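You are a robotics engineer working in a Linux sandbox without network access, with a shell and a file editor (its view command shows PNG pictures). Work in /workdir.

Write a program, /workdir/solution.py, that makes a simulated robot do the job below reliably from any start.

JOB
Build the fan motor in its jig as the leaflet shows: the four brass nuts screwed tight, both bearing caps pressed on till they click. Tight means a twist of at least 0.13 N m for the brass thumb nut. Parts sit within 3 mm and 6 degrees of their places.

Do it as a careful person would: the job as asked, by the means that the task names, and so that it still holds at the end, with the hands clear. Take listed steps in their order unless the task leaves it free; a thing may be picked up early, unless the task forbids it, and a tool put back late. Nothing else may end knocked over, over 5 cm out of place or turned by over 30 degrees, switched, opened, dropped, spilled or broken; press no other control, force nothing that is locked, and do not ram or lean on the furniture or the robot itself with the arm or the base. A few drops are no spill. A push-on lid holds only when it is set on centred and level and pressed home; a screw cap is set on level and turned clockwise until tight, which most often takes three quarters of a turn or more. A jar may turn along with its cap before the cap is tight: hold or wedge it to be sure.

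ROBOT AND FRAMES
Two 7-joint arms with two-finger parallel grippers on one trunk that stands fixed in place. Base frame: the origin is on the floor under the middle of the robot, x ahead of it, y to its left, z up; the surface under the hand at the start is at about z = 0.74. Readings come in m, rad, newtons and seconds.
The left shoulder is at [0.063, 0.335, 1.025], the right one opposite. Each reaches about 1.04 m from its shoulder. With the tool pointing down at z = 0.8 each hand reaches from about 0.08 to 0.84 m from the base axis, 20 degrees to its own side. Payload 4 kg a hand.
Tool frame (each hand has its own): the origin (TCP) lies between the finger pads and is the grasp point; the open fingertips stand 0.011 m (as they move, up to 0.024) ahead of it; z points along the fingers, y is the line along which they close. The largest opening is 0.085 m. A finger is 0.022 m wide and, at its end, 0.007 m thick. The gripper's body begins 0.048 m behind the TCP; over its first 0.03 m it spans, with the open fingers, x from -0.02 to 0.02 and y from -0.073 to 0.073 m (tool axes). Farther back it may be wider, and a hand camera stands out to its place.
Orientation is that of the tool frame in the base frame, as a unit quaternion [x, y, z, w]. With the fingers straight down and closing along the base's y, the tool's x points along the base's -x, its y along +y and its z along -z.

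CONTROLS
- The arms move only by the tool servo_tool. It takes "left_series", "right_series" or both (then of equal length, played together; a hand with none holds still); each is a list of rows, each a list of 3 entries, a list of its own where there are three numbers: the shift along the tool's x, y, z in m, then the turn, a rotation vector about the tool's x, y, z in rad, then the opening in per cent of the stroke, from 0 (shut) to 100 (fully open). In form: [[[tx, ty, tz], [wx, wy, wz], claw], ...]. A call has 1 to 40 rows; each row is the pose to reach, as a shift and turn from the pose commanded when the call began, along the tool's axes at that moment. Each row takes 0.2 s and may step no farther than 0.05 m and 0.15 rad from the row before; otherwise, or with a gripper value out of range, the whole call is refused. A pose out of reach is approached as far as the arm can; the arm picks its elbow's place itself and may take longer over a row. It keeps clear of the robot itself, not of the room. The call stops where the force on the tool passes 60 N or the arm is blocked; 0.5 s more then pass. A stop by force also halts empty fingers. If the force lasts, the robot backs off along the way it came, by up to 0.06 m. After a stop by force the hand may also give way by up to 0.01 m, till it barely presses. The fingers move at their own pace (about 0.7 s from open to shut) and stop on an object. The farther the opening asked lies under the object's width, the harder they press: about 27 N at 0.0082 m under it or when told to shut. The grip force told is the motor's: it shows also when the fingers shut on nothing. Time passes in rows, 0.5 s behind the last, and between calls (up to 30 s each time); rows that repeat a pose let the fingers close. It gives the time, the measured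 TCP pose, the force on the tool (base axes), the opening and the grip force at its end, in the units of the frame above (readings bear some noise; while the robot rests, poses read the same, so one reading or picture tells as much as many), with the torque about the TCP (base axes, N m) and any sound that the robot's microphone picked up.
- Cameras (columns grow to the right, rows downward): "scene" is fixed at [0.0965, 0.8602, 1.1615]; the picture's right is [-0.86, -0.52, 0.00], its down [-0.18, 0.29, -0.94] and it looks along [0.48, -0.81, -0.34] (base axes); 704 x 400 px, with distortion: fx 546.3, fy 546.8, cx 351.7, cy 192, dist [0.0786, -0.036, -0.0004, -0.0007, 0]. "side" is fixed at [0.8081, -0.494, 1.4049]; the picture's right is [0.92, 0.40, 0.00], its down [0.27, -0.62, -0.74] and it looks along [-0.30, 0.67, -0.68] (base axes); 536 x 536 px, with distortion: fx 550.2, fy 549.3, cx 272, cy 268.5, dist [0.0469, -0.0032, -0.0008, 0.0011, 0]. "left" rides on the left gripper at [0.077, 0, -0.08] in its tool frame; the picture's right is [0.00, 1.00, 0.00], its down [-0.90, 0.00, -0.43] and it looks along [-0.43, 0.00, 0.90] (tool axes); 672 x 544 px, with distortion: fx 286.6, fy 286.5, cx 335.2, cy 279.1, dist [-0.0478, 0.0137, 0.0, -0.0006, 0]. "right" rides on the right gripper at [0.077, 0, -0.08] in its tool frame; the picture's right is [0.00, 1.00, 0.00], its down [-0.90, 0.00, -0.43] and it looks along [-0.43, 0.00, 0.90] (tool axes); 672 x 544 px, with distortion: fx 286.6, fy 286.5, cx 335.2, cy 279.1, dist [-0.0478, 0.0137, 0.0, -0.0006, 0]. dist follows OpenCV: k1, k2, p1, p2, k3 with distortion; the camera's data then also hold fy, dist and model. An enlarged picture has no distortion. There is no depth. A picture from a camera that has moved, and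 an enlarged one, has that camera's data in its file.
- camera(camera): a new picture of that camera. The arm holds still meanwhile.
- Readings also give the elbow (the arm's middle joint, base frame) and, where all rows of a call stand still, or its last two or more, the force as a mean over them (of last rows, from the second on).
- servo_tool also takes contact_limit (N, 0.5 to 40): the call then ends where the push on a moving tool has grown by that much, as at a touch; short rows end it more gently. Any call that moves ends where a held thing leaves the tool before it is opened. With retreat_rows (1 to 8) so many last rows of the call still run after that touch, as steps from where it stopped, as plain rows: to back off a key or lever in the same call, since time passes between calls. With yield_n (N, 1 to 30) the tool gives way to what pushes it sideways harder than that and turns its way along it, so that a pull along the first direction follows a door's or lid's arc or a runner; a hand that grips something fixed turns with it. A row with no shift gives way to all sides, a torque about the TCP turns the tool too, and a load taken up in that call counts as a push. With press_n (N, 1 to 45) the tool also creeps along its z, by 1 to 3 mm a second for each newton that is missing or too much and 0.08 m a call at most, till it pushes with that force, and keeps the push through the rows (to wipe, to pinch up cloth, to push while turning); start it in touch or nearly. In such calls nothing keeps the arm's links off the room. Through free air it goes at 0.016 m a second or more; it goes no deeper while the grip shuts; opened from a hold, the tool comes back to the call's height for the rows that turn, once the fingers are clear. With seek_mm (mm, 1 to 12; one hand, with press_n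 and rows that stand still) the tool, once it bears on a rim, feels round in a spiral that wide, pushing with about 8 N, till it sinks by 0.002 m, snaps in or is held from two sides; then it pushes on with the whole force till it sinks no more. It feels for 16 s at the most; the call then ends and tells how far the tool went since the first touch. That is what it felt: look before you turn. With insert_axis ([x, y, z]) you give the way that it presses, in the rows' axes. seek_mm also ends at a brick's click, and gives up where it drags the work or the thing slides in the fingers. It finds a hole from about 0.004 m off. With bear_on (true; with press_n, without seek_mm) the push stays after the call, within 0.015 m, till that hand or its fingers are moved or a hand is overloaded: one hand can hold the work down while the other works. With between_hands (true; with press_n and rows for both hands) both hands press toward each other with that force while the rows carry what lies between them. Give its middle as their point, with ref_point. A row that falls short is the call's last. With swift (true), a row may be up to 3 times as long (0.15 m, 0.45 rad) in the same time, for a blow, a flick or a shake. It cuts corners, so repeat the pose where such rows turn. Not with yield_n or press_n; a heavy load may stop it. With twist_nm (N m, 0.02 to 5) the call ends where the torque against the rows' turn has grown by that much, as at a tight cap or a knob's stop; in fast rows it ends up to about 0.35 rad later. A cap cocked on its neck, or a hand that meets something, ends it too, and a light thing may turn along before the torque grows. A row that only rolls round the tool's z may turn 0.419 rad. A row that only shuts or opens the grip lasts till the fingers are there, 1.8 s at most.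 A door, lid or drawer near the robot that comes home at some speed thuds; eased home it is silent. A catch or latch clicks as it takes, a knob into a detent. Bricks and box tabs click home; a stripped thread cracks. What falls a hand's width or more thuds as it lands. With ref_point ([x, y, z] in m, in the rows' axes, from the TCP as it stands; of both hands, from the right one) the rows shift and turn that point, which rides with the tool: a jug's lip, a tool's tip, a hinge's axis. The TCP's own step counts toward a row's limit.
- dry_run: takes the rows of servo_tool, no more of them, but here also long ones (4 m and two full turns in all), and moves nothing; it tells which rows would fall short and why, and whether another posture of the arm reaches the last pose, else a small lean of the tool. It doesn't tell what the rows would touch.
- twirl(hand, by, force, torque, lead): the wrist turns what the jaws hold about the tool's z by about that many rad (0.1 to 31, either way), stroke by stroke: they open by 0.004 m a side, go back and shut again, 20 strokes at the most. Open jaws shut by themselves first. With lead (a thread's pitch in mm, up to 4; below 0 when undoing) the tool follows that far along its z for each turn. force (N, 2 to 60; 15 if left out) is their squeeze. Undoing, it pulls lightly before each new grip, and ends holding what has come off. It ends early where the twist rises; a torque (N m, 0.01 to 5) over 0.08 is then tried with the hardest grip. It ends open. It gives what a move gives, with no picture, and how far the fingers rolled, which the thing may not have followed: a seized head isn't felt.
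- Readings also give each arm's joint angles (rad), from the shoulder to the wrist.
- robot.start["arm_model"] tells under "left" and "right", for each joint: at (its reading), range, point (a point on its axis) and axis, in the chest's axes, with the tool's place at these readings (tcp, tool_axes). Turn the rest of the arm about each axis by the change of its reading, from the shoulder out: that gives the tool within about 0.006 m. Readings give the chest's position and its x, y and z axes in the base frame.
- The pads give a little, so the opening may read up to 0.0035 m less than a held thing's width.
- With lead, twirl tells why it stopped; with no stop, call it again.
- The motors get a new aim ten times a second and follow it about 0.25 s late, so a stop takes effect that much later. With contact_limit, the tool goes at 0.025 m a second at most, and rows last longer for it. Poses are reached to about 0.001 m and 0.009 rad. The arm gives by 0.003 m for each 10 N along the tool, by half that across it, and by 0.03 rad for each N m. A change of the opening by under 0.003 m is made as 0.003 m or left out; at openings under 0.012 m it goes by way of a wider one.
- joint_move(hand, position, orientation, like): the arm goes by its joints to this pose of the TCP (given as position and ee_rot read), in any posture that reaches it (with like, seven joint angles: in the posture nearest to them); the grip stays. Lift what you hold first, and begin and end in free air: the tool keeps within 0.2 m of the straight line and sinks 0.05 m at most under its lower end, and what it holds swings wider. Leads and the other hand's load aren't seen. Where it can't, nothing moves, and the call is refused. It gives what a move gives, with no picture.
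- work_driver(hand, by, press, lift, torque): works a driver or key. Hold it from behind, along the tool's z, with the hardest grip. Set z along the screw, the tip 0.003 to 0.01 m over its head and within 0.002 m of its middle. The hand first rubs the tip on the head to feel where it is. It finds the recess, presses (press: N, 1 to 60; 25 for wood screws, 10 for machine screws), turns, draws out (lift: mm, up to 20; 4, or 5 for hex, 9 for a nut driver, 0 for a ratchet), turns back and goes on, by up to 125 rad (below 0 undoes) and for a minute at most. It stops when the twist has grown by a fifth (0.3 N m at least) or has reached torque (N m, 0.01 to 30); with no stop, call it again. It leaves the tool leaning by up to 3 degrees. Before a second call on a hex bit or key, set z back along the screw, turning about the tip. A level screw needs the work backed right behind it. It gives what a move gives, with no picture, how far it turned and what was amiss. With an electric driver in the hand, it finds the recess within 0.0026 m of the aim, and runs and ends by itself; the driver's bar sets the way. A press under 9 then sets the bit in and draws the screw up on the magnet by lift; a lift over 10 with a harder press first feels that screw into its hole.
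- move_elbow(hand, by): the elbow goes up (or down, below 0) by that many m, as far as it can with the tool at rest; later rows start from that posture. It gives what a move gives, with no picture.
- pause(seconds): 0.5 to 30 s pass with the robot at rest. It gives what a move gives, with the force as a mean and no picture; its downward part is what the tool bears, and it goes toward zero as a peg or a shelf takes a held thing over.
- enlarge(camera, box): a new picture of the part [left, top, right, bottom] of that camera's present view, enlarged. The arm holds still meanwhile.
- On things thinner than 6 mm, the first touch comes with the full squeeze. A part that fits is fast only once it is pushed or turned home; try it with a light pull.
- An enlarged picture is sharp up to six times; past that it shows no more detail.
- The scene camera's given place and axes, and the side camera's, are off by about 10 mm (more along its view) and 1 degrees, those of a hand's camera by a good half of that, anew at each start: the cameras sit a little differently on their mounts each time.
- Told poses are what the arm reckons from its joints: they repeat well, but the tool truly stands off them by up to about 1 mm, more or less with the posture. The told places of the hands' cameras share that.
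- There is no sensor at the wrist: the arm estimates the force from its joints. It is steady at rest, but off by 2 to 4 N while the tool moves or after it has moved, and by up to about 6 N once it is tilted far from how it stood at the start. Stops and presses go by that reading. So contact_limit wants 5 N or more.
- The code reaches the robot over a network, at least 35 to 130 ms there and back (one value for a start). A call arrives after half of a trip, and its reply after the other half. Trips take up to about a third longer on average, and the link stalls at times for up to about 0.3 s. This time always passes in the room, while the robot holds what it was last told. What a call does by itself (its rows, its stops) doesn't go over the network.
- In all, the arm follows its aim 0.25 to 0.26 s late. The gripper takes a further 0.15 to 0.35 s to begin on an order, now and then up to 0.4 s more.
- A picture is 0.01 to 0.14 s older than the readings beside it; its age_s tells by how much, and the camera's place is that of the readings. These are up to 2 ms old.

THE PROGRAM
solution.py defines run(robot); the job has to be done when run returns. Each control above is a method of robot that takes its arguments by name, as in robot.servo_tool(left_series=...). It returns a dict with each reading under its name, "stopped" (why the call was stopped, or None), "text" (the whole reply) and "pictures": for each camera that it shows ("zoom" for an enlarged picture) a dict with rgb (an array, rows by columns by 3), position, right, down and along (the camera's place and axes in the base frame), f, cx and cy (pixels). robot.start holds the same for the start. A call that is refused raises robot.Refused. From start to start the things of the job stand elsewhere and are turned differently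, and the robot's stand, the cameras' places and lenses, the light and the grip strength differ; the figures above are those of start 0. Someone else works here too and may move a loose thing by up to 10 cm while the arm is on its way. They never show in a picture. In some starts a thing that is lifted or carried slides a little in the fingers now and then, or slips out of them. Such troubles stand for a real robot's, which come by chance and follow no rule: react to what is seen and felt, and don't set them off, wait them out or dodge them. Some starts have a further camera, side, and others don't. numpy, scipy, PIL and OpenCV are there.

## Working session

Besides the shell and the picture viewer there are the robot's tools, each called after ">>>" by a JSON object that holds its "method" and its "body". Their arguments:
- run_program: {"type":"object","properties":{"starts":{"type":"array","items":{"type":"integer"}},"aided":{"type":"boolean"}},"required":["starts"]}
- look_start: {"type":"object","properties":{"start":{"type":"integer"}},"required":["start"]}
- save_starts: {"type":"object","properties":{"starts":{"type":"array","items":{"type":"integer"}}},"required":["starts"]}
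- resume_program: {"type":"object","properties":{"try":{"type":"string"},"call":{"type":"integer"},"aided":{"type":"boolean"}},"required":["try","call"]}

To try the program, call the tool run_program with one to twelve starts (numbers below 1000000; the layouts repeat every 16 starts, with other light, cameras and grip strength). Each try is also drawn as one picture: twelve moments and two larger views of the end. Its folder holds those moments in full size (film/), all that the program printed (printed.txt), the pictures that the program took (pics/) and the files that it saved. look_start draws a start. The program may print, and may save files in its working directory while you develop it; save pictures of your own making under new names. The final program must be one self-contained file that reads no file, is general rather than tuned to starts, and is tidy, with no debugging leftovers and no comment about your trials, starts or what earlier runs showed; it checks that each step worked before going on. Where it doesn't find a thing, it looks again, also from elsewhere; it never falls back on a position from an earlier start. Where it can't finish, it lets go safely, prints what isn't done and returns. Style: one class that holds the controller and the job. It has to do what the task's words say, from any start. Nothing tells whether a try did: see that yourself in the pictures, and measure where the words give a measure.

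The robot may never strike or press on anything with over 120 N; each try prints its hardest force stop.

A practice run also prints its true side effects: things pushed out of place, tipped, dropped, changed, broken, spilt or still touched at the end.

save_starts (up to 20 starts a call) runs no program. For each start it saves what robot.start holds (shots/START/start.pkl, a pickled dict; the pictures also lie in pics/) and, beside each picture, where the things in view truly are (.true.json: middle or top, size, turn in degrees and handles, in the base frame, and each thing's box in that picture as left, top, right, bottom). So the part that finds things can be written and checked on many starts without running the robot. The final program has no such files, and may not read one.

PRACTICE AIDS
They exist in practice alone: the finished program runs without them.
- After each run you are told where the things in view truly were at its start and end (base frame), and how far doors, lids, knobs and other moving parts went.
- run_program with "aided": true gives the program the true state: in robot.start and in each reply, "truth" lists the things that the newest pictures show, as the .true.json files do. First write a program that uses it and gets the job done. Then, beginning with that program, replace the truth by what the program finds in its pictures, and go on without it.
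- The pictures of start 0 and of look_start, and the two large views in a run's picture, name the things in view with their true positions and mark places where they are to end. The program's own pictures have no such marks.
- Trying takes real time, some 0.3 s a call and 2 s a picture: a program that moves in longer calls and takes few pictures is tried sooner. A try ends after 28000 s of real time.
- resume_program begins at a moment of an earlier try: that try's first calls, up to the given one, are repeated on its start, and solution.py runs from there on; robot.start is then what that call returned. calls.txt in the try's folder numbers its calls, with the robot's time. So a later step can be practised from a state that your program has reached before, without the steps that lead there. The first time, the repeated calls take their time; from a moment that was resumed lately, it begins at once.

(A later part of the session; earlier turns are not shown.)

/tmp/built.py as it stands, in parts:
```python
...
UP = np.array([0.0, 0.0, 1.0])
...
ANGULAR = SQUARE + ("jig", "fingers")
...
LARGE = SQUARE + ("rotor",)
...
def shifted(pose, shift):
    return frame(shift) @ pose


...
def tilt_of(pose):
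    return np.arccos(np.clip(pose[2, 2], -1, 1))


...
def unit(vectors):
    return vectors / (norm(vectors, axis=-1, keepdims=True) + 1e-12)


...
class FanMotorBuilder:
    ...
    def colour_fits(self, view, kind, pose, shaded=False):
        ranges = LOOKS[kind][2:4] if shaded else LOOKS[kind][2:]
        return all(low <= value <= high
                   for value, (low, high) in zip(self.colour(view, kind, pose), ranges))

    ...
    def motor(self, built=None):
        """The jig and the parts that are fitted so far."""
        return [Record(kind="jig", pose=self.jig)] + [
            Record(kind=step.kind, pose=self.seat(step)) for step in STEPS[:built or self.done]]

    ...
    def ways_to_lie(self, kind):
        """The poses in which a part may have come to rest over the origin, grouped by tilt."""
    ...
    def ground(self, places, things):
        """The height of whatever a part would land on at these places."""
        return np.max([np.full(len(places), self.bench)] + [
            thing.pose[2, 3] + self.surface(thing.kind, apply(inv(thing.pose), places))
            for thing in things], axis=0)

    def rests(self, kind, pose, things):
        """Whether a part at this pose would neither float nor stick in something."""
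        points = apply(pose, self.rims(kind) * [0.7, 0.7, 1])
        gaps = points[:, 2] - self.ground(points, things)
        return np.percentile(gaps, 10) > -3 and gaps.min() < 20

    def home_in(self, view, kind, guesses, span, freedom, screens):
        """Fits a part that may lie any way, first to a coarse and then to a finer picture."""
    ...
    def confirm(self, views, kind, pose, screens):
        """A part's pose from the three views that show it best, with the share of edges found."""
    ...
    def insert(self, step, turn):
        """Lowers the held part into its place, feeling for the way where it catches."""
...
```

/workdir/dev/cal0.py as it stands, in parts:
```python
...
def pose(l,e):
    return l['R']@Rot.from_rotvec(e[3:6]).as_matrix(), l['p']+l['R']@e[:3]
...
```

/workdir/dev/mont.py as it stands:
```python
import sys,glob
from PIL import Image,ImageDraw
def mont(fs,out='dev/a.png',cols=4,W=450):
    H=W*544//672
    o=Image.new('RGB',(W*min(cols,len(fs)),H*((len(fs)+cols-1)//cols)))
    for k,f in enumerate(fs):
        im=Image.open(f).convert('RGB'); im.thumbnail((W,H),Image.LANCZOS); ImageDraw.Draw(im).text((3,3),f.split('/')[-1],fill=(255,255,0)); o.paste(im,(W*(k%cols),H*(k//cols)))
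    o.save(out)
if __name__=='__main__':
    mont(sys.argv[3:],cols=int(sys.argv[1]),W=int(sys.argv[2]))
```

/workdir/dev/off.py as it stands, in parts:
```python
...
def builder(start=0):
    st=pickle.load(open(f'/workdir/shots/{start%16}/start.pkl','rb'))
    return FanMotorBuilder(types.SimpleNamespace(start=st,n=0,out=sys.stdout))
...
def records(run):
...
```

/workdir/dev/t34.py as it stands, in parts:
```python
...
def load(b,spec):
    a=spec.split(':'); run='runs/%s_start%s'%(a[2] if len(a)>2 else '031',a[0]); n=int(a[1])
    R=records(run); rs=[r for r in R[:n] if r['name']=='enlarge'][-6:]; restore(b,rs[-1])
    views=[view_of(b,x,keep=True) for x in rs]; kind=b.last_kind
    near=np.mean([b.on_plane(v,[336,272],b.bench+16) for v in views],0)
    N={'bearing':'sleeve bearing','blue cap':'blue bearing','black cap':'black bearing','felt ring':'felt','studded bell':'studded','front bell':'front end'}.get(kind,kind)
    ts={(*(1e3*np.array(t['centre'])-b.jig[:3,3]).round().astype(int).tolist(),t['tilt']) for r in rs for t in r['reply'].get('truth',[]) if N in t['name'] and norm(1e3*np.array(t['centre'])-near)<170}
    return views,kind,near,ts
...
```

```bash
cd /workdir; cat src/30_setup.py src/70_fit.py src/80_job.py src/90_run.py
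```

```text
    # ------------------------------------------------------------------ jig and calibration

    def plan_view(self, view, z, cell):
        """The view redrawn on the level plane at height z, with each cell's place."""
        height, width = view.rgb.shape[:2]
        corners = self.on_plane(view, [[0, 0], [width, 0], [0, height], [width, height]], z)
        low = np.maximum(corners.min(0)[:2], view.pose[:2, 3] - 450)
        high = np.minimum(corners.max(0)[:2], view.pose[:2, 3] + 450)
        x, y = np.meshgrid(*(np.arange(a, b, cell) for a, b in zip(low, high)))
        places = np.dstack([x, y, np.full_like(x, z)])
        blur = max(0.4 * cell * self.scale(view, corners.mean(0)), 0.1)
        return sample(cv2.GaussianBlur(view.rgb, (0, 0), blur), self.project(view, places)), places

    @staticmethod
    def correlate(field, edges, cell):
        """How well level edges match a plan view's edge field, for each place of their origin."""
        half = int(np.abs(edges[:, :2]).max() / cell) + 2
        columns, rows = np.rint(edges[:, :2] / cell).astype(int).T + half
        tx, ty = edges[:, 3], edges[:, 4]
        score = 0
        for channel, weights in enumerate((ty * ty - tx * tx, -2 * tx * ty)):
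            kernel = np.zeros((2 * half + 1, 2 * half + 1), np.float32)
            np.add.at(kernel, (rows, columns), weights / len(edges))
            score = score + cv2.filter2D(field[..., channel], -1, kernel,
                                         borderType=cv2.BORDER_CONSTANT)
        return score

    @staticmethod
    def peaks(score, apart, count):
        cells = np.argwhere((score == ndimage.maximum_filter(score, apart)) & (score > 0))
        return [tuple(cell) for cell in cells[np.argsort(-score[tuple(cells.T)])[:count]]]

    def spot_jig(self, view, bench):
        """The jig's pose in a wide view, with the share of its edges found."""
        rgb, places = self.plan_view(view, bench + 16, 2.0)
        red, green, blue = np.moveaxis(rgb, 2, 0)
        brown = ((red > 1.12 * green) & (green < 1.7 * blue + 10)).astype(np.float32)
        mat = (green > 1.05 * red).astype(np.float32)
        score = (cv2.blur(brown, (55, 55)) - 0.5).clip(0) * cv2.blur(mat, (95, 95))
        fits = [(None, 0.0)]
        for cell in self.peaks(score, 50, 3):
            guesses = [upright(self.on_plane(view, self.project(view, places[cell]), z + 16)
                               - 16 * UP, yaw)
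                       for yaw in np.radians(np.arange(-90, 90, 3)) for z in (bench - 6, bench + 6)]
            pose = self.search(view, "jig", guesses, 30)
            fits.append(self.refine(view, "jig", pose, (10, 15, 0.01, 0.1)))
        return max(fits, key=lambda fit: fit[1])

    def reconcile(self, hand, views):
        """Takes out the small offset between the camera's told places and the tool's readings."""
        arm = self.arms[hand]
        axes = np.vstack([np.c_[view.read[:3, :3], np.eye(3)] for view in views])
        levers = np.concatenate([(view.told - view.read)[:3, 3] for view in views])
        fit = np.linalg.solve(axes.T @ axes + np.diag([0, 0, 0, 0.05, 0.05, 0.05]), axes.T @ levers)
        turns = Rotation.from_matrix([(inv(view.read) @ view.told)[:3, :3] for view in views])
        arm.mount, arm.bias = frame(fit[:3], turns.mean().as_rotvec()), arm.bias + fit[3:]
        for view in views:
            view.told = shifted(view.told, -fit[3:])
        self.note("mount", hand, fit)  # DEV

    def sight(self, view, kind, guess):
        """Finds the jig or the fingers with a camera whose place is only roughly known."""
        ray = unit(guess[:3, 3] - view.pose[:3, 3])
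        guesses = [shifted(guess, depth * ray) @ frame(turn=yaw * UP)
                   for depth in range(-21, 22, 3) for yaw in (-0.025, 0, 0.025)]
        pose = self.search(view, kind, guesses, 28)
        for picture in (self.coarser(view, 0.5), view):
            pose, support = self.refine(picture, kind, pose, (10, 10, 0.03, 0.05))
        self.note("  sight", kind, support)  # DEV
        return pose if support > 0.65 else None

    def calibrate(self, hand, views, fingers):
        """Finds how the hand's camera truly sits, from views of the jig and one of the fingers."""
        self.reconcile(hand, views)
        arm, marks = self.arms[hand], np.vstack([JIG_SCREWS, (0, 0, 16)])
        tool = self.sight(fingers, "fingers", fingers.tool)
        seen = [(view, self.project(view, apply(pose, marks))) for view in views
                if (pose := self.sight(view, "jig", self.jig)) is not None]
        if len(seen) < 4 or tool is None:
            return False

        def misfit(x):
            correction, jig = frame(x[:3], x[3:6]), upright(x[6:9], x[9])
            gap = arm.mount @ correction @ inv(fingers.pose) @ tool
            errors = [30 * gap[:3, 3], 100 * Rotation.from_matrix(gap[:3, :3]).as_rotvec()]
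            for view, pixels in seen:
                view.pose = view.told @ correction
                errors.append(0.5 * (self.project(view, apply(jig, marks)) - pixels).ravel())
            return np.concatenate(errors)

        fit = least_squares(misfit, np.r_[np.zeros(6), self.jig[:3, 3], yaw_of(self.jig)],
                            x_scale="jac")
        arm.correction, arm.jig = frame(fit.x[:3], fit.x[3:6]), upright(fit.x[6:9], fit.x[9])
        self.note("calib", hand, len(seen), fit.x[:3], 1e3 * fit.x[3:6], fit.x[6:9], 1e3 * fit.x[9], fit.fun[3:6] * 2, fit.fun.std())  # DEV
        return fit.fun.std() < 1.5

    def vantage(self, hand, point, heading, lean, height, slant):
        """A pose `height` over the point from which the camera sees it `slant` off the vertical.

        Where that is out of reach, the nearest pose toward the shoulder.
        """
        pose = tool_frame(point + height * UP, heading, lean)
        eye = (pose @ self.arms[hand].mount)[:3, 3] - point
        wanted = eye[2] * np.tan(slant) * np.array([np.cos(heading), np.sin(heading)])
        pose = self.within_reach(hand, shifted(pose, np.r_[wanted - eye[:2], 0]))
        if lean > -0.3 and (self.bend(hand, pose) < 0.35 or self.stretch(hand, pose) < 300):
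            return self.vantage(hand, point, heading, lean - 0.05, height, slant + 0.04)
        return pose

    def within_reach(self, hand, pose):
        inward = unit((self.arms[hand].shoulder - apply(pose, (0, 0, -WRIST))) * [1, 1, 0])
        for _ in range(150):
            if self.stretch(hand, pose) < REACH:
                break
            pose = shifted(pose, 3 * inward)
        return pose

    def rest_pose(self, hand):
        side = HANDS[hand]
        return tool_frame((490, side * 520, self.bench + 280), side * 0.4)

    def move_both(self, goals):
        self.play({hand: self.pace(self.sweep(hand, goal), 45) + [goal]
                   for hand, goal in goals.items()})

    def find_jig(self):
        for x, y in ((560, 200), (680, 200), (440, 200), (560, 350)):
            self.move_both({hand: tool_frame((x, side * y, self.bench + 300), 0, 0.3)
                            for hand, side in HANDS.items()})
            fits = [self.spot_jig(self.enlarge(hand, (0, 0, 672, 544)), self.bench)
                    for hand in HANDS]
            pose, support = max(fits, key=lambda fit: fit[1])
            if support > 0.7:
                self.jig = upright(pose[:3, 3], yaw_of(pose))
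                return
        raise RuntimeError("the jig was not found")

    def circle(self, hand, points, height):
        """Pictures of the points from six directions."""
        middle, views = points.mean(0), []
        outward = self.bearing_from_shoulder(hand, middle)
        for twist, lean, slant in ((0, 0.7, -0.5), (-0.7, 0.3, 0.05), (-1.6, 0, 0.1), (0, 0, 0.3),
                                   (1.6, 0, 0.35), (0.7, 0.35, -0.3)):
            self.travel(hand, self.vantage(hand, middle, outward + twist, lean, height, slant), 85)
            views.append(self.shoot(hand, points, 20))
        return views

    def calibrate_hands(self):
        for hand, other in (("left", "right"), ("right", "left")):
            self.move_both({other: self.rest_pose(other)})
            views = []
            for height in (165, 190):
                views += self.circle(hand, apply(self.jig, JIG_SCREWS), height)
                fingers = self.shoot(hand, apply(self.tool(hand), [(0, -50, 0), (0, 50, 0)]), 25)
                if self.calibrate(hand, views, fingers):
                    break
            else:
                raise RuntimeError(f"the {hand} camera could not be calibrated")
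            self.jig = self.arms[hand].jig
        self.bench = np.mean([arm.jig[2, 3] for arm in self.arms.values()])

    def scan(self, shift=(0, 0)):
        """Enlarged pictures of the bench all round the jig, taken by both hands."""
        views = []
        for ahead in (-130, 130):
            goals = {}
            for hand, side in HANDS.items():
                spot = np.r_[self.jig[:2, 3] + shift + (ahead, side * 200), self.bench]
                goals[hand] = self.vantage(hand, spot, 0, 0.35, 300, 0.1)
            self.move_both(goals)
            views += [self.enlarge(hand, (left, 100, left + 300, 343))
                      for hand in HANDS for left in (60, 312)]
        return views

    # ------------------------------------------------------------------ fitting

    def line_up(self, step, turn):
        """Shows the held part and the motor in one picture; gives the part's place from it."""
        hand, held = self.hand, self.held
        over = self.seat(step, turn) @ frame((0, 0, step.entry - step.place[2] + 15))
        for back in (self.radius(held.kind), self.radius(held.kind) + 25):
            self.travel(hand, over @ frame((-back, 0, 0)) @ inv(held.pose))
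            housing = self.housing()
            view = self.shoot(hand, np.vstack([self.span(held.kind, self.tool(hand) @ held.pose),
                                               self.span(housing.kind, housing.pose)]), 3)
            self.gauge(view, 0.8)
            if self.sight_motor(view):
                self.offered, self.last_seen = step, over[:3, 3]
                return self.seat(step, turn)
        raise RuntimeError("the motor is not seen in its jig")

    def feel_round(self, centre):
        """Sinks the held part slowly in a widening spiral, till it is in or pushes back."""
        shares = np.linspace(0, 1, 30)
        poses = [centre @ frame((radius * np.cos(a), 0.7 * radius * np.sin(a), z),
                                0.012 * np.sin(1.6 * a) * UP)
                 for radius, a, z in zip(np.interp(shares, (0, 0.6, 1), (0.4, 1.3, 0.3)),
                                         26 * shares, 0.5 - 5 * shares)]
        self.play({self.hand: [pose @ inv(self.held.pose) for pose in poses]}, contact_limit=TOUCH)

    def insert(self, step, turn):
        """Lowers the held part into its place, feeling for the way where it catches."""
        entry = step.entry - step.place[2]
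        home = {"nut": 6.8, "blue cap": 5, "black cap": 5}.get(step.kind, 2.5)
        soft = step.kind == "felt ring"
        past = 1.0 if soft else 4.0
        for offsets in (((0, 0), (0, 0)), ((0, 0), (1.2, 0), (-1.2, 0)), ((0, 1), (0, -1))):
            seat = self.line_up(step, turn)
            sway = self.sway * (step.kind != "nut")

            def way(height):
                return shifted(seat, height * UP + sway * np.clip((height - entry + 7) / 4, 0, 1))

            height = (self.arms[self.hand].aim @ self.held.pose - seat)[2, 3]
            self.carry(way(max(height, entry + 10)), step=14)
            height = self.carry(way(entry + 4), step=5, contact_limit=TOUCH)
            if soft:    # it would cock on the bearing without being felt
                self.carry(way(10), step=5, contact_limit=TOUCH)
                self.feel_round(way(8.5))
                height = 4
            for offset in (*offsets, None):
                marks = [mark for mark in (entry - 3, entry - 7) if 0 < mark < height]
                height = self.carry(*map(way, [*marks, -past]), step=2.5, contact_limit=TOUCH) - past
                self.note("  touch", (inv(seat) @ self.tool(self.hand) @ self.held.pose)[:3, 3], self.reading[f"{self.hand}_ft_force"])  # DEV
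                if step.kind == "nut" and height < 1.6:
                    self.reverse_nut()
                    raise RuntimeError("the nut did not take the thread, so it was turned over")
                if height < home:
                    return
                if offset:
                    self.carry(way(height + 1) @ frame((*offset, 0)))
                    self.feel_round(way(height) @ frame((*offset, 0)))
                    self.note("  felt round", offset, not self.reading["stopped"])  # DEV
                    height -= 5
        raise RuntimeError(f"the {step.kind} does not go down into its place")

    def jog(self, step):
        """Circles round a felt ring that may sit cocked, the fingers just open, till it drops."""
        pose = shifted(self.seat(step), 4 * UP)
        plan = self.plan(Record(kind=step.kind, pose=pose), pose, 20)
        self.engage(plan.hand)
        for turn in (0, QUARTER, -QUARTER):
            tool = shifted(self.seat(step, yaw_of(plan.pose) - yaw_of(pose) + turn), 4 * UP) @ plan.grip
            if self.reaches(plan.hand, tool):
                self.travel(plan.hand, shifted(tool, 20 * UP), plan.width + 2 * GAP)
                self.move(plan.hand, tool, step=5, contact_limit=TOUCH)
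                self.set_grip(plan.hand, plan.width + 0.2)
                self.play({plan.hand: [shifted(tool, 2 * np.sin(a / 4) * np.r_[np.cos(a), np.sin(a), 0])
                                       for a in np.linspace(0, 4 * np.pi, 24)]})
                self.release()

    def press_cap(self):
        """Presses the held cap on till it clicks, with the fingertips where it slides in them."""
        hand, arm = self.hand, self.arms[self.hand]
        if "snap" not in self.sounds:
            self.move(hand, shifted(arm.aim, -20 * UP), step=1.5, contact_limit=28)
        self.release()
        for force in (30, 40):
            if "snap" in self.sounds:
                break
            over = arm.aim
            self.set_grip(hand, 13)
            self.move(hand, shifted(over, -32 * UP), step=1.5, contact_limit=force)
            self.move(hand, over, step=6, hold=1)
        if "snap" not in self.sounds:
            raise RuntimeError("the cap did not click")

    def screw_nut(self, step):
        """Runs the nut down in long, light strokes and has the wrist tighten it."""
        hand, arm = self.hand, self.arms[self.hand]
        middle = at_height(self.tool(hand) @ self.held.pose, self.seat(step)[2, 3] + 7.5)[:3, 3]
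        outward = self.bearing_from_shoulder(hand, middle)
        for lean in np.arange(0, 0.3, 0.01):
            pose = tool_frame(middle, outward, lean) @ frame((0, 0, 2.5 - self.fingertip(18)))
            if self.reaches(hand, pose):
                break
        self.held = None
        self.set_grip(hand, 25)
        self.move(hand, *self.sweep(hand, pose))
        neutral = arm.roll_sense * self.joints(hand)[6]
        self.note("  screw", lean, neutral, np.array(self.reading[f"{hand}_joint angles"]))  # DEV

        def roll(start, end):
            angles = np.linspace(start, end, int(abs(end - start) / 0.41) + 2)
            if self.play({hand: [pose @ frame(turn=a * UP) for a in angles]})["stopped"]:
                raise RuntimeError("the hand was stopped while it turned the nut")

        angle = 0.0
        for _ in range(round(NUT_TURNS * np.pi / STROKE)):
            roll(angle, neutral - STROKE)
            self.set_grip(hand, 14)
            if self.width(hand) < 16:
                raise RuntimeError("the nut has left its stud")
            angle = neutral + STROKE
            roll(neutral - STROKE, angle)
            self.set_grip(hand, 25)
        roll(angle, 0.0)
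        for count, torque in enumerate(TORQUES):
            self.command("twirl", hand=hand, by=1.5 * max(count - 1, 1), lead=PITCH, torque=torque)
            tight = "torque asked for" in (self.reading["stopped"] or "")
            arm.aim, arm.opening = self.tool(hand), self.width(hand)
            self.move(hand, *self.sweep(hand, pose))
            if tight and count:
                break
        self.move(hand, self.within_reach(hand, shifted(pose, 16 * UP)), step=6, hold=1)
        if not tight:
            raise RuntimeError("the nut did not come tight")

    def is_home(self, step, pose):
        return pose is not None and (pose - self.seat(step))[2, 3] < 2.7 and tilt_of(pose) < 0.08

    def inspect(self, step, twists):
        """Where the step's part is seen over its place, if at all.

        The hand looks from these directions in turn; None stands for where it is.
        """
        hand, seat, found = self.hand, self.seat(step), None
        outward = self.bearing_from_shoulder(hand, seat[:3, 3])
        for twist in twists:
            if twist is not None:
                self.travel(hand, self.vantage(hand, seat[:3, 3], outward + twist, 0.1, 60, 0.5), 60)
            housing = self.housing()
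            view = self.shoot(hand, np.vstack([self.span(housing.kind, housing.pose)[4:],
                                               self.span(step.kind, seat)]), 5)
            if step.kind in SQUARE:
                pose, support = self.locate(view, step.kind, [seat], 4, (2, 3, 0.03, 0.05))
            else:
                self.sight_motor(view)
                seat = self.seat(step)
                heights = [shifted(seat, z * UP) for z in range(10)]
                pose, support = self.locate(view, step.kind, heights, 1, (0.5, 2, 0.02, 0))
            self.note("  inspect", step.kind, (pose - seat)[:3, 3], tilt_of(pose), support, np.array(self.colour(view, step.kind, pose)))  # DEV
            if support > 0.58 and self.colour_fits(view, step.kind, pose, shaded=True):
                found = upright(pose[:3, 3], yaw_of(pose))
                if self.is_home(step, pose):
                    break
        return found

    # ------------------------------------------------------------------ the job

    def needed(self, kind):
        return sum(step.kind == kind for step in STEPS[self.done:])

    def stock(self, kind):
        """The likeliest loose parts of this kind, as many as are still needed."""
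        return [part for part in self.loose if part.kind == kind][:self.needed(kind)]

    def missing(self, kind):
        return len(self.stock(kind)) < self.needed(kind)

    def take_stock(self):
        """Looks over the bench, from new places for as long as a part is missing."""
        for shift in ((0, 0), (-70, -70), (70, 70), (-70, 70), (70, -70)):
            self.survey(shift)
            self.note("STOCK", [(part.kind, *np.rint(part.pose[:2, 3]).astype(int).tolist()) for part in self.loose])  # DEV
            if not any(map(self.missing, GRIPS)):
                return

    def comb_bench(self, kind):
        """Seeks a missing part from afar, and then from close by all over the mat."""
        self.park(self.hand)
        self.take_stock()
        places = [self.jig[:3, 3] + (x, y, 0)
                  for x, y in product((-170, 0, 130), range(-360, 361, 180))]
        for place in sorted(places, key=lambda place: norm(place - self.last_seen)):
            if self.missing(kind):
                self.find_fallen(kind, place)

    def clear_round_jig(self):
        """Moves aside the parts that the growing motor would put out of reach."""
        for part in [part for kind in GRIPS if kind not in LARGE for part in self.stock(kind)]:
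            spot = self.free_spot(part.kind)
            plan = self.plan(part, spot, 40)
            if self.plan(part, spot, 40, built=len(STEPS)).cost > plan.cost + AWKWARD:
                self.pick(plan)
                self.set_down(plan.goal)

    def fetch(self, step):
        """Picks up the step's part; gives its place in the motor, turned to suit the hand."""
        kind, seat = step.kind, self.seat(step)
        rise = max(step.entry, 90 if kind == "rotor" else 60) - step.place[2] + 20
        self.stand_up(kind)
        plans = [self.plan(part, seat, rise) for part in self.stock(kind)
                 if tilt_of(part.pose) < LYING]
        if not plans:
            raise RuntimeError(f"no {kind} stands ready")
        plan = min(plans, key=lambda plan: plan.cost - plan.part.pose[2, 3])
        if plan.cost > AWKWARD:
            relay = self.plan(plan.part, self.free_spot(kind), 40)
            if relay.cost + AWKWARD / 2 < plan.cost:
                self.pick(relay)
                self.set_down(relay.goal)
                plan = self.plan(self.loose[0], seat, rise)
        self.pick(plan)
        return plan.goal

    def fit(self, step):
        """Does one step of the leaflet, going on from where an earlier attempt left the part."""
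        pose = None
        if self.offered is step:
            self.engage("left" if self.jig[1, 3] > 0 else "right")
            if step.kind == "felt ring":
                self.jog(step)
            pose = self.inspect(step, (0, 1.2))
        if pose is not None:
            self.forget(step.kind, pose)
        if pose is not None and step.kind in FASTENED:
            self.take(self.plan(Record(kind=step.kind, pose=pose), pose, 20))
        elif self.is_home(step, pose):
            return
        else:
            if pose is not None:
                self.loose.insert(0, Record(kind=step.kind, pose=pose))
            if self.missing(step.kind):
                self.comb_bench(step.kind)
            self.sounds = ""
            self.insert(step, yaw_of(self.fetch(step)) - yaw_of(self.seat(step)))
        if step.kind == "nut":
            self.screw_nut(step)
        elif step.kind in FASTENED:
            self.press_cap()
        else:
            self.release()
        if not self.is_home(step, self.inspect(step, (None, 0, 1.2, -1.2))):
            raise RuntimeError(f"the {step.kind} is not seen in its place")

    def withdraw(self):
        """Puts back what the working hand holds and takes both hands clear of the work."""
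        if self.held:
            with suppress(RuntimeError):
                self.set_down(self.held.origin)
        self.release()
        for hand in sorted(HANDS, key=lambda hand: hand != self.hand):
            self.park(hand)

    def recover(self):
        """Finds out how things lie after something has gone wrong."""
        self.withdraw()
        for hand in HANDS:
            self.straighten(hand)
        self.survey()
        self.find_fallen(self.last_kind, self.last_seen)

    def persist(self, action, *arguments):
        """Tries an action till it works, recovering between the attempts."""
        for attempt in range(1, ATTEMPTS + 1):
            try:
                if attempt > 1:
                    self.recover()
                return action(*arguments)
            except (RuntimeError, self.robot.Refused) as trouble:
                self.note("TROUBLE", trouble)  # DEV
                if attempt == ATTEMPTS:
                    raise
                print(f"Trying again: {trouble}.")

    def build(self):
        try:
            for hand in HANDS:
                self.straighten(hand)
            self.find_jig()
            self.calibrate_hands()
            self.take_stock()
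            self.persist(self.clear_round_jig)
            for step in STEPS:
                self.persist(self.fit, step)
                self.done += 1
            print("The fan motor is built.")
        except (RuntimeError, self.robot.Refused) as trouble:
            self.note("GAVE UP", traceback.format_exc())  # DEV
            print(f"Stopped: {trouble}. Not fitted:",
                  ", ".join(step.kind for step in STEPS[self.done:]))
        if self.jig is not None:
            with suppress(RuntimeError, self.robot.Refused):
                self.withdraw()


def run(robot):
    FanMotorBuilder(robot).build()
```

```bash
cd /workdir; cat dev/ed.py dev/p9.py dev/plib.py dev/res.py dev/t34.py dev/build.sh; grep -h "PICK studded" runs/0{22,27,31}_*/log.txt | cut -c1-80 | awk '{print $6}' | sort | uniq -c; tail -n +15 /tmp/t34.out | cut -c1-170
```

```text
def sub(f,a,b,n=1):
    f='/workdir/'+(f if '/' in f else 'src/'+f+'.py'); s=open(f).read(); assert a in s,(f,a); open(f,'w').write(s.replace(a,b) if n==0 else s.replace(a,b,n))
def method(f,name,text):
    "replace a whole method"
    import re
    f='/workdir/src/'+f+'.py'; s=open(f).read(); a=s.index('    def '+name+'(')
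    m=re.search(r'\n\n+(    def |    @|    # ---)',s[a:]); z=a+m.start()+1 if m else len(s.rstrip('\n'))+1
    open(f,'w').write(s[:a]+text.strip('\n')+'\n'+s[z:])
NAMES={'bearing':'sleeve bearing','blue cap':'blue bearing','black cap':'black bearing','felt ring':'felt','studded bell':'studded','front bell':'front end'}
def tru(b,kind,near=None):
    r=b.robot.pause(seconds=0.5)
    return [(np.rint(1e3*np.array(t['centre'])).tolist(),t['tilt'],t['yaw']) for t in r.get('truth',[]) if NAMES.get(kind,kind) in t['name'] and (near is None or norm(1e3*np.array(t['centre'][:2])-near[:2])<70)]
def lay(b,kind,spot):
    part=b.stock(kind)[0]; best=None
    for part in b.stock(kind):
      for hand in HANDS:
        grip=b.grip(kind,0.7); s=b.stance(hand,kind,part.pose,grip,b.obstacles(part),GAP,50)
        if best is None or s.cost<best.cost: best=Record(cost=s.cost,part=part,hand=hand,lean=.7,grip=grip,width=GRIPS[kind][0],pose=getattr(s,'pose',None),room=getattr(s,'room',0))
    b.take(best); b.lift(); held=b.held; tip=b.fingertip(best.width); tool=tool_frame((0,0,0),0,-0.7)
    rims=np.vstack([arc(b.radius(kind),z) for z in (0,b.height(kind))])
    points=apply(tool,np.r_[apply(held.pose,rims[:,:3]),[(11,0,tip),(-11,0,tip)]]); foot=np.r_[points[:-2,:2].mean(0),points[:,2].min()-1]
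    s=b.best_turn(spot,30,shifted(tool,-foot)); b.set_down(s@shifted(tool,-foot)@held.pose); b.loose.pop(0)
    b.note('LAID',kind,tru(b,kind,spot[:3,3]))
def topple(b,spot,tilt=0.25):
    plan=b.plan(b.stock('rotor')[0],spot,40); b.pick(plan)
    b.travel(b.hand,shifted(plan.goal,15*UP)@inv(b.held.pose))
    b.carry(shifted(plan.goal,8*UP)@frame(turn=(0,tilt,0)),step=5); b.release(); b.robot.pause(seconds=3)
    b.note('TOPPLED',tru(b,'rotor'))
def setup(robot):
    robot=Spy(robot); b=robot.b=FanMotorBuilder(robot)
    for hand in HANDS: b.straighten(hand)
    b.find_jig(); b.calibrate_hands(); b.take_stock(); return b
ATTEMPTS=4
class Dropper:
    """Practice only: lets go of some parts on the way, to exercise the recovery."""
    def __init__(s,robot):
        s.r=robot; s.start=robot.start; s.Refused=robot.Refused; s.b=None
        s.rng=np.random.default_rng(int(abs(robot.start['left_position'][0])*1e4)); s.todo=set(s.rng.choice(17,7,replace=False).tolist())
    def __getattr__(s,name): return getattr(s.r,name)
    def servo_tool(s,**k):
        b=s.b; st=[x.name for x in traceback.extract_stack()]; key=b.hand+'_series'
        if b.held and b.done in s.todo and 'line_up' in st and len(k[key])>4:
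            s.todo.remove(b.done); n=len(k[key]); i=int(s.rng.integers(0,n-3)); rows=k[key][:i+4]
            for row in rows[i:]: row[2]=min(100,(b.held.width+8)/.85)
            r=dict(s.r.servo_tool(**{key:rows})); r['stopped']='the held thing left the tool'; r[b.hand+'_grasp_force']=0
            b.note('DROP',b.held.kind,i,n); return r
        return s.r.servo_tool(**k)
class B(FanMotorBuilder):
    def screw_nut(self,step): self.release()
    def is_home(self,step,pose): return super().is_home(step,pose) or (step.kind=='nut' and pose is not None)
    def spot_fallen(self,views,kind,near):
        self.note('TRUE',kind,[((np.array(p)-self.jig[:3,3]).round().tolist(),t) for p,t,y in tru(self,kind)],'near',(near-self.jig[:3,3])[:2].round())
        return super().spot_fallen(views,kind,near)
    def persist(self,*a):
        if self.reading['clock']>1700: raise RuntimeError('enough')
        return super().persist(*a)
    def comb_bench(self,kind):
        self.combs=getattr(self,'combs',0)+1
        if self.combs>1: raise KeyError('second comb')
        super().comb_bench(kind)
def run(robot):
    d=Dropper(robot); robot=Spy(d); b=d.b=robot.b=B(robot); b.note('TODO',sorted(d.todo))
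    import builtins,io,contextlib
    try:
        with contextlib.redirect_stdout(io.StringIO()): b.build()
    except Exception: b.note("CRASH",traceback.format_exc())
    b.note("END",b.done)
NAMES={'bearing':'sleeve bearing','blue cap':'blue bearing','black cap':'black bearing','felt ring':'felt','studded bell':'studded','front bell':'front end'}
def tru(b,kind,near=None):
    r=b.robot.pause(seconds=0.5)
    return [(np.rint(1e3*np.array(t['centre'])).tolist(),t['tilt'],t['yaw']) for t in r.get('truth',[]) if NAMES.get(kind,kind) in t['name'] and (near is None or norm(1e3*np.array(t['centre'][:2])-near[:2])<70)]
def lay(b,kind,spot):
    part=b.stock(kind)[0]; best=None
    for part in b.stock(kind):
      for hand in HANDS:
        grip=b.grip(kind,0.7); s=b.stance(hand,kind,part.pose,grip,b.obstacles(part),GAP,50)
        if best is None or s.cost<best.cost: best=Record(cost=s.cost,part=part,hand=hand,lean=.7,grip=grip,width=GRIPS[kind][0],pose=getattr(s,'pose',None),room=getattr(s,'room',0))
    b.take(best); b.lift(); held=b.held; tip=b.fingertip(best.width); tool=tool_frame((0,0,0),0,-0.7)
    rims=np.vstack([arc(b.radius(kind),z) for z in (0,b.height(kind))])
    points=apply(tool,np.r_[apply(held.pose,rims[:,:3]),[(11,0,tip),(-11,0,tip)]]); foot=np.r_[points[:-2,:2].mean(0),points[:,2].min()-1]
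    s=b.best_turn(spot,30,shifted(tool,-foot)); b.set_down(s@shifted(tool,-foot)@held.pose); b.loose.pop(0)
    b.note('LAID',kind,tru(b,kind,spot[:3,3]))
def topple(b,spot,tilt=0.25):
    plan=b.plan(b.stock('rotor')[0],spot,40); b.pick(plan)
    b.travel(b.hand,shifted(plan.goal,15*UP)@inv(b.held.pose))
    b.carry(shifted(plan.goal,8*UP)@frame(turn=(0,tilt,0)),step=5); b.release(); b.robot.pause(seconds=3)
    b.note('TOPPLED',tru(b,'rotor'))
def setup(robot):
    robot=Spy(robot); b=robot.b=FanMotorBuilder(robot)
    for hand in HANDS: b.straighten(hand)
    b.find_jig(); b.calibrate_hands(); b.take_stock(); return b
# res.py RUN N probe.py : build solution.py that resumes after call N with the builder's state
from off import *
import base64,zlib,os
run='runs/'+sys.argv[1]; R=records(run); n=int(sys.argv[2]); r=R[min(n+int(os.environ.get("S",0)),len(R)-1)]
lens={h:{k:v for k,v in json.load(open(f'{run}/pics/000_{h}.json')).items()} for h in HANDS}
blob=base64.b64encode(zlib.compress(pickle.dumps((r['state'],r['arms'],lens,R[n-1]['reading'])))).decode()
open('/tmp/probe.py','w').write(f'''
import base64,zlib
def resumed(robot):
    state,arms,lens,reading=pickle.loads(zlib.decompress(base64.b64decode("{blob}")))
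    robot=Spy(robot); b=robot.b=FanMotorBuilder.__new__(FanMotorBuilder); b.scenery=np.zeros((0,3)); vars(b).update(state); b.robot=robot; b.reading=reading
    b.arms={{h:Record(**arms[h],lens=dict(lens[h],rgb=np.zeros((544,672,3)))) for h in HANDS}}
    for h in HANDS: b.arms[h].aim=b.tool(h)
    return b
'''+open(sys.argv[3]).read())
os.system('dev/build.sh /tmp/probe.py')
# t34.py start:call ... : offline spot_fallen on the drop runs
import sys,time,re; sys.path.insert(0,'dev')
from off import *
cv2.setNumThreads(1)
def load(b,spec):
    a=spec.split(':'); run='runs/%s_start%s'%(a[2] if len(a)>2 else '031',a[0]); n=int(a[1])
    R=records(run); rs=[r for r in R[:n] if r['name']=='enlarge'][-6:]; restore(b,rs[-1])
    views=[view_of(b,x,keep=True) for x in rs]; kind=b.last_kind
    near=np.mean([b.on_plane(v,[336,272],b.bench+16) for v in views],0)
    N={'bearing':'sleeve bearing','blue cap':'blue bearing','black cap':'black bearing','felt ring':'felt','studded bell':'studded','front bell':'front end'}.get(kind,kind)
    ts={(*(1e3*np.array(t['centre'])-b.jig[:3,3]).round().astype(int).tolist(),t['tilt']) for r in rs for t in r['reply'].get('truth',[]) if N in t['name'] and norm(1e3*np.array(t['centre'])-near)<170}
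    return views,kind,near,ts
def job(spec):
    b=builder(0); views,kind,near,ts=load(b,spec); t=time.time(); L=[]; b.note=lambda *a:L.append(a) if 'fallen' in a[0] else None
    P=b.spot_fallen(views,kind,near); K=[]
    for a in L:
        if all(norm(a[2]-k[2])>4 or abs(a[3]-k[3])>.2 for k in K): K.append(a)
    return '%s %s %s | '%(spec,kind,ts)+'; '.join('%d,%d,%d %d° %.2f'%(*np.rint(a[2]),np.degrees(a[3]),a[4]) for a in K[:4])+' | n=%d %ds'%(len(P),time.time()-t)
if __name__=='__main__':
    from multiprocessing import Pool
    for s in Pool(2).imap(job,sys.argv[1:]): print(s,flush=True)
#!/bin/bash
# build.sh probe.py : dev build with hooks ; build.sh final : clean build
cd /workdir
if [ "$1" = final ]; then cat src/*.py | grep -v '# DEV$' > solution.py; else cat src/[0-8]*.py dev/hooks.py $1 > solution.py; fi
python3 -m py_compile solution.py && wc -l solution.py
     30 0
      6 0.05
      3 0.28
303:722 front bell {(-116, 5, 15, 180)} |  | n=0 255s
304:78 studded bell {(-15, 113, 76, 0)} |  | n=0 201s
```

```bash
cd /workdir; cat dev/pn.py; python3 dev/pn.py 031_start302 2 600 361 363 365 369 2>&1 | tail -3; ls runs/031_start302/pics | sed -n '/^3[56]/p' | tr '\n' ' '
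```

```text
# pn.py run cols W n... : pictures by call number
from off import *
from mont import mont
R=records('runs/'+sys.argv[1]); mont([R[int(n)-1]['file'] for n in sys.argv[4:]],cols=int(sys.argv[2]),W=int(sys.argv[3]))
    R=records('runs/'+sys.argv[1]); mont([R[int(n)-1]['file'] for n in sys.argv[4:]],cols=int(sys.argv[2]),W=int(sys.argv[3]))
                                          ~~~~~~~~~~~^^^^^^^^
KeyError: 'file'
351_zoom.json 351_zoom.png 356_zoom.json 356_zoom.png 359_zoom.json 359_zoom.png 369_zoom.json 369_zoom.png 
```

```bash
cd /workdir; grep -H "PICK studded bell [a-z]* 0.28" runs/0{22,27,31}_*/log.txt | cut -c1-140; cat > dev/six.py <<'E'
# six.py RUN N [W] : the last six pictures up to call N
from off import *
from mont import mont
R=records('runs/'+sys.argv[1]); n=int(sys.argv[2])
mont([r['file'] for r in R[:n] if r['name']=='enlarge'][-6:],cols=3,W=int(sys.argv[3]) if len(sys.argv)>3 else 448)
E
python3 dev/six.py 031_start303 722; cp dev/a.png dev/a1.png; python3 dev/six.py 031_start304 78; cp dev/a.png dev/a2.png;  python3 dev/six.py 031_start302 369; cp dev/a.png dev/a3.png
```

```text
runs/022_start39/log.txt:72#39 PICK studded bell left 0.28 5.68 [744.26, 99.36, 740.34] 0.0 50.0
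runs/027_start215/log.txt:82#41 PICK studded bell left 0.28 5.68 [744.9, 99.78, 740.67] 0.0 48.67
runs/031_start311/log.txt:77#41 PICK studded bell left 0.28 5.68 [744.58, 99.91, 740.74] 0.0 48.93
```

View /workdir/dev/a1.png

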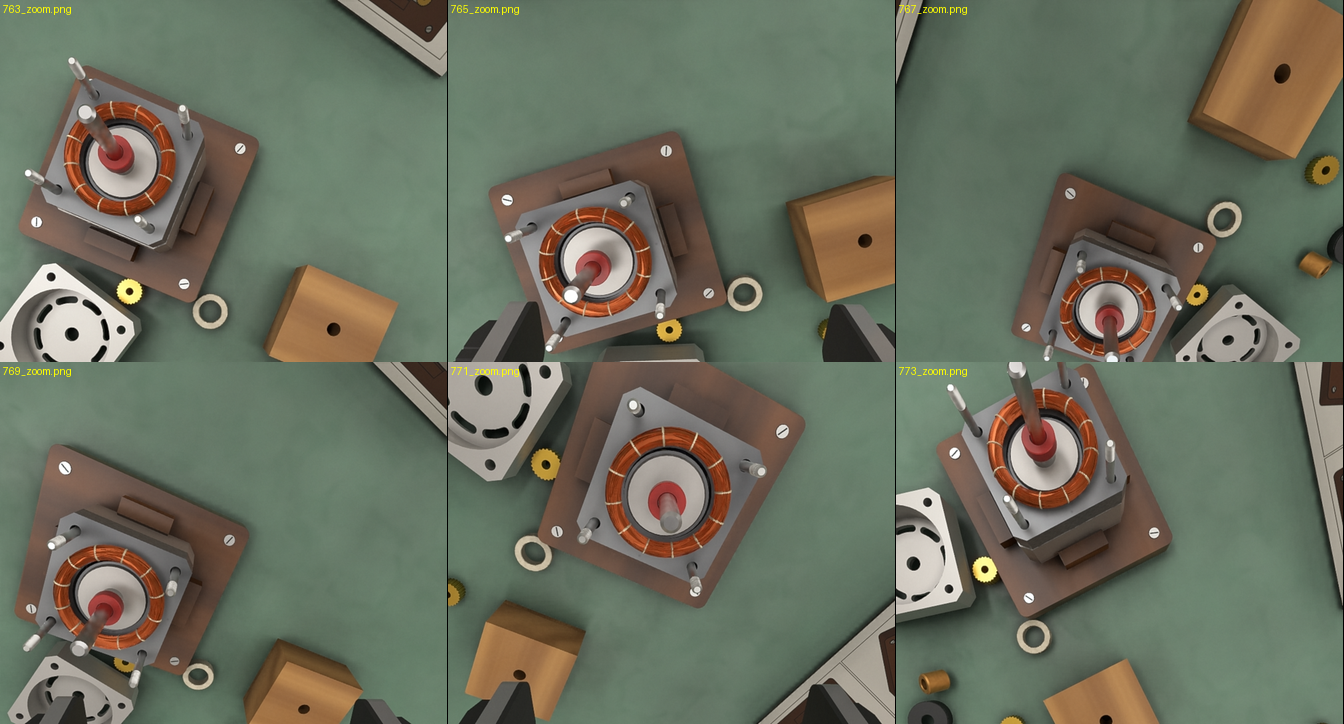

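View /workdir/dev/a2.png

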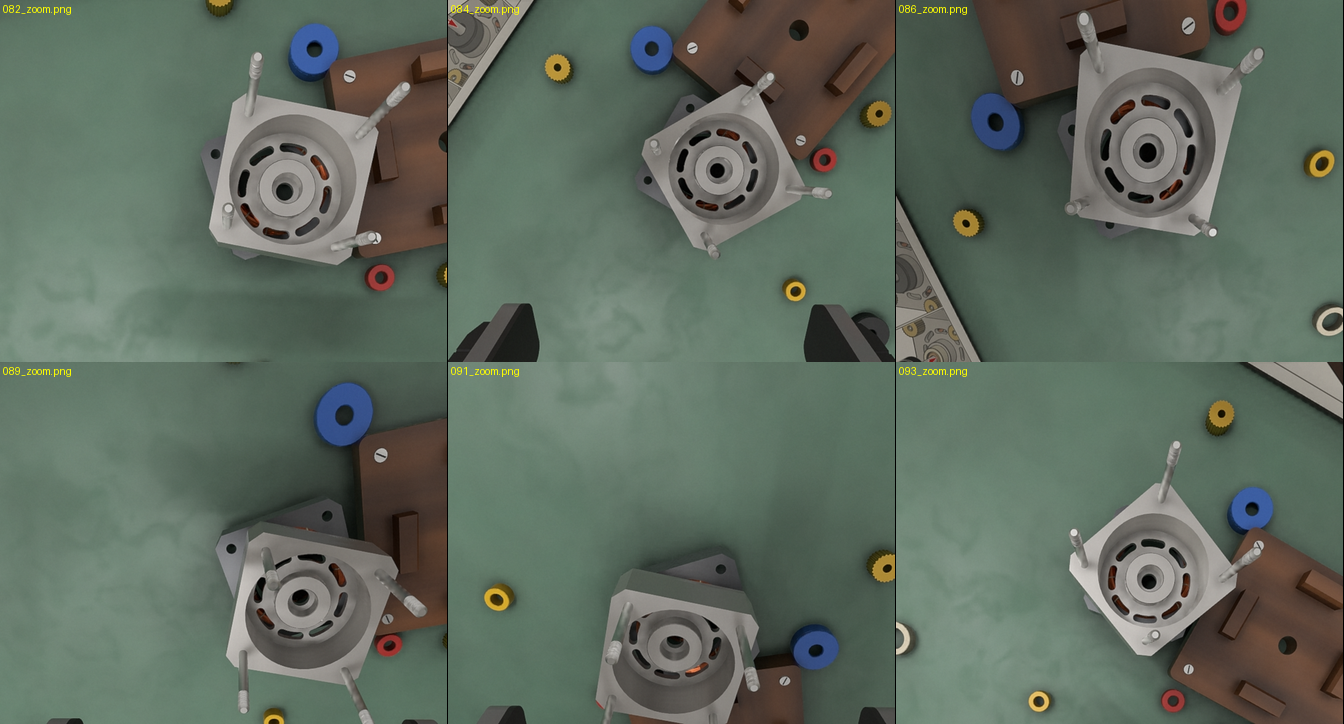

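View /workdir/dev/a3.png

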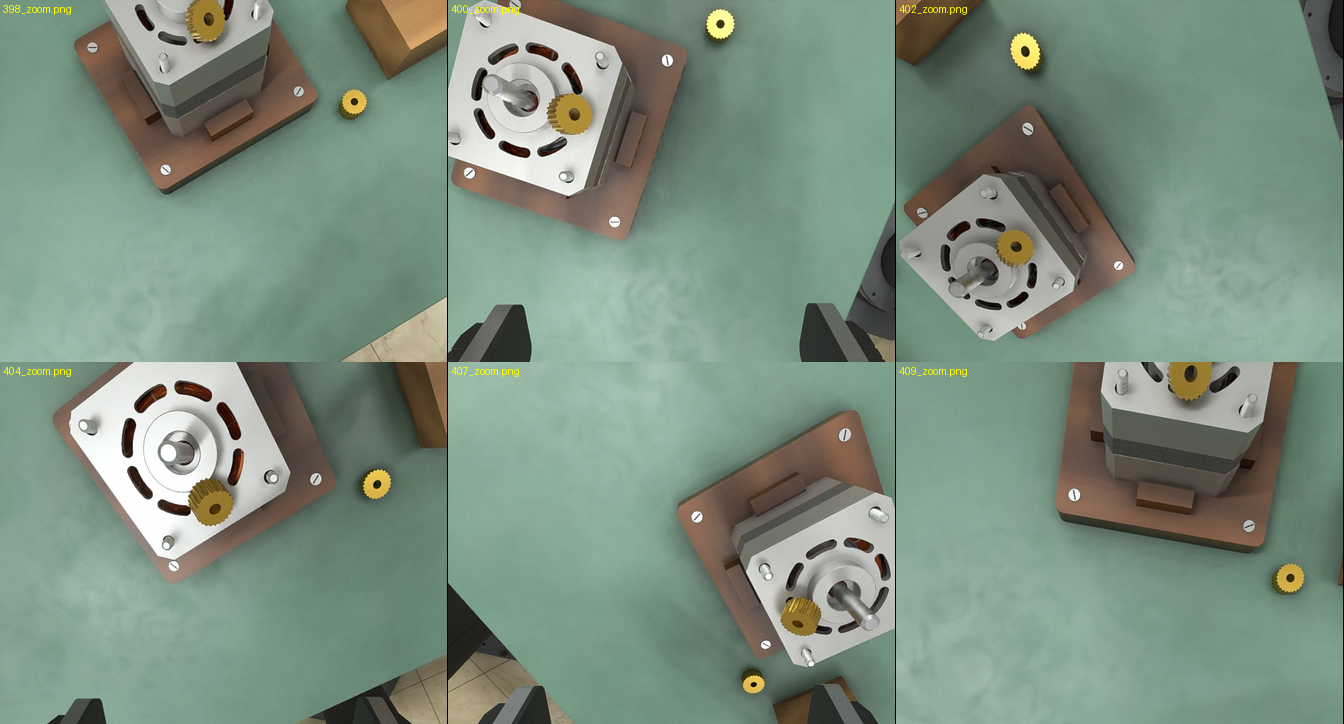

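```bash
cd /workdir; python3 - <<'E'
import sys; sys.path.insert(0,'dev')
from t34 import *
b=builder(0); views,kind,near,ts=load(b,'304:78')
print([(p.kind,(p.pose[:3,3]-b.jig[:3,3]).round().tolist()) for p in b.loose if p.kind in LARGE])
E
grep -n -E "TROUBLE|FOUND|TRUE|PICK|seen st" runs/031_start304/log.txt | head -20 | cut -c1-150; tail -n +17 /tmp/t34.out | cut -c1-170
```

```text
[('rotor', [-74.0, -248.0, -0.0]), ('front bell', [84.0, -170.0, 0.0]), ('stator', [-7.0, 115.0, 0.0])]
21:87#41   seen studded bell [603.03, 317.32] 0.63
22:87#41   seen stator [573.15, 195.39] 0.6
24:87#41   seen stator [572.68, 194.76] 0.46
58:87#41 PICK studded bell left 0 0.06 [603.03, 317.32, 740.33] 0.0 22.02
64:119#51 TROUBLE the studded bell slipped out of the fingers
98:162#78 TRUE studded bell [([-15.0, 113.0, 76.0], 0)] near [-0.0, 145.0]
101:162#78 FOUND studded bell [564.98, 193.47, 776.56] [0.0, 0.0, 1.0]
102:162#78 PICK studded bell left 0 0.04 [564.98, 193.47, 776.56] 0.0 50.0
114:191#94 PICK bearing left 0 0.03 [407.85, 112.91, 740.2] 0.0 44.92
130:222#114 PICK felt ring left 0 1.15 [450.9, 43.48, 740.22] 0.0 18.72
142:251#134 PICK blue cap left 0 2.6 [654.41, 152.72, 740.23] 0.0 7.39
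149:264#144 TROUBLE the blue cap slipped out of the fingers
152:276#157   seen stator [572.76, 195.61] 0.6
153:276#157   seen stator [572.84, 194.76] 0.43
181:306#171 TRUE blue cap [([140.0, 198.0, 5.0], 0)] near [31.0, 37.0]
182:306#171 PICK blue cap left 0.15 8.98 [719.91, 277.82, 740.13] 0.0 2.4
196:364#188 PICK stator left 0 1.88 [572.76, 195.61, 740.4] 0.0 7.93
203:379#198 TROUBLE the stator slipped out of the fingers
206:390#211   seen stator [591.45, 294.51] 0.57
230:421#225 TRUE stator [([12.0, 214.0, 18.0], 180)] near [-18.0, 72.0]
```

```bash
cd /workdir; pkill -f dev/t34.py; python3 - <<'E'
import sys; sys.path.insert(0,'dev')
from t34 import *
b=builder(0); views,kind,near,ts=load(b,'304:78')
things=b.motor()+[p for p in b.loose if p.kind!=kind]; screens=[(t.kind,t.pose) for t in things if t.kind in ANGULAR]
span=30.4; ways=b.ways_to_lie(kind); ticks=np.arange(-105,110,1.2*span)
places=np.stack(np.meshgrid(ticks,ticks,[0.0]),-1).reshape(-1,3)+near; places[:,2]=b.ground(places,things)
T=np.array([564.98,193.47,776.56])
for place in places:
    if norm((place-T)[:2])<50:
        outward=unit((place-b.jig[:3,3])*[1,1,0]); view=max(views,key=lambda v:unit(v.pose[:3,3]-place)@(UP+.4*outward))
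        pose,s=b.home_in(view,kind,[shifted(w,place) for w in ways[0]],span,1,screens)
        p2,s2=b.confirm(views,kind,pose,screens)
        print((place-T).round(),(pose[:3,3]-T).round(1),round(tilt_of(pose),2),round(s,2),b.colour_fits(view,kind,pose,True),round(s2,2),b.rests(kind,p2,things))
E
```

```text
[-12. -37. -10.] [  1.4 -10.2 -14.8] 0.04 0.22 True 0.18 True
[ 24. -37. -36.] [ -2.2  -4.9 -37.6] 0.06 0.3 True -0.06 False
[-49.  -0. -36.] [-16.6   2.1 -38.8] 0.08 0.27 True 0.05 False
[-12.  -0. -36.] [  8.7  -5.4 -34.9] 0.06 0.26 True -0.15 False
[ 24.  -0. -36.] [ -3.6 -18.5 -34. ] 0.05 0.29 True -0.01 False
[-12.  36. -10.] [ -8.7   6.1 -10.7] 0.05 0.23 True 0.79 True
[ 24.  36. -10.] [-6.4  6.4 -7.7] 0.06 0.2 True 0.64 True
```

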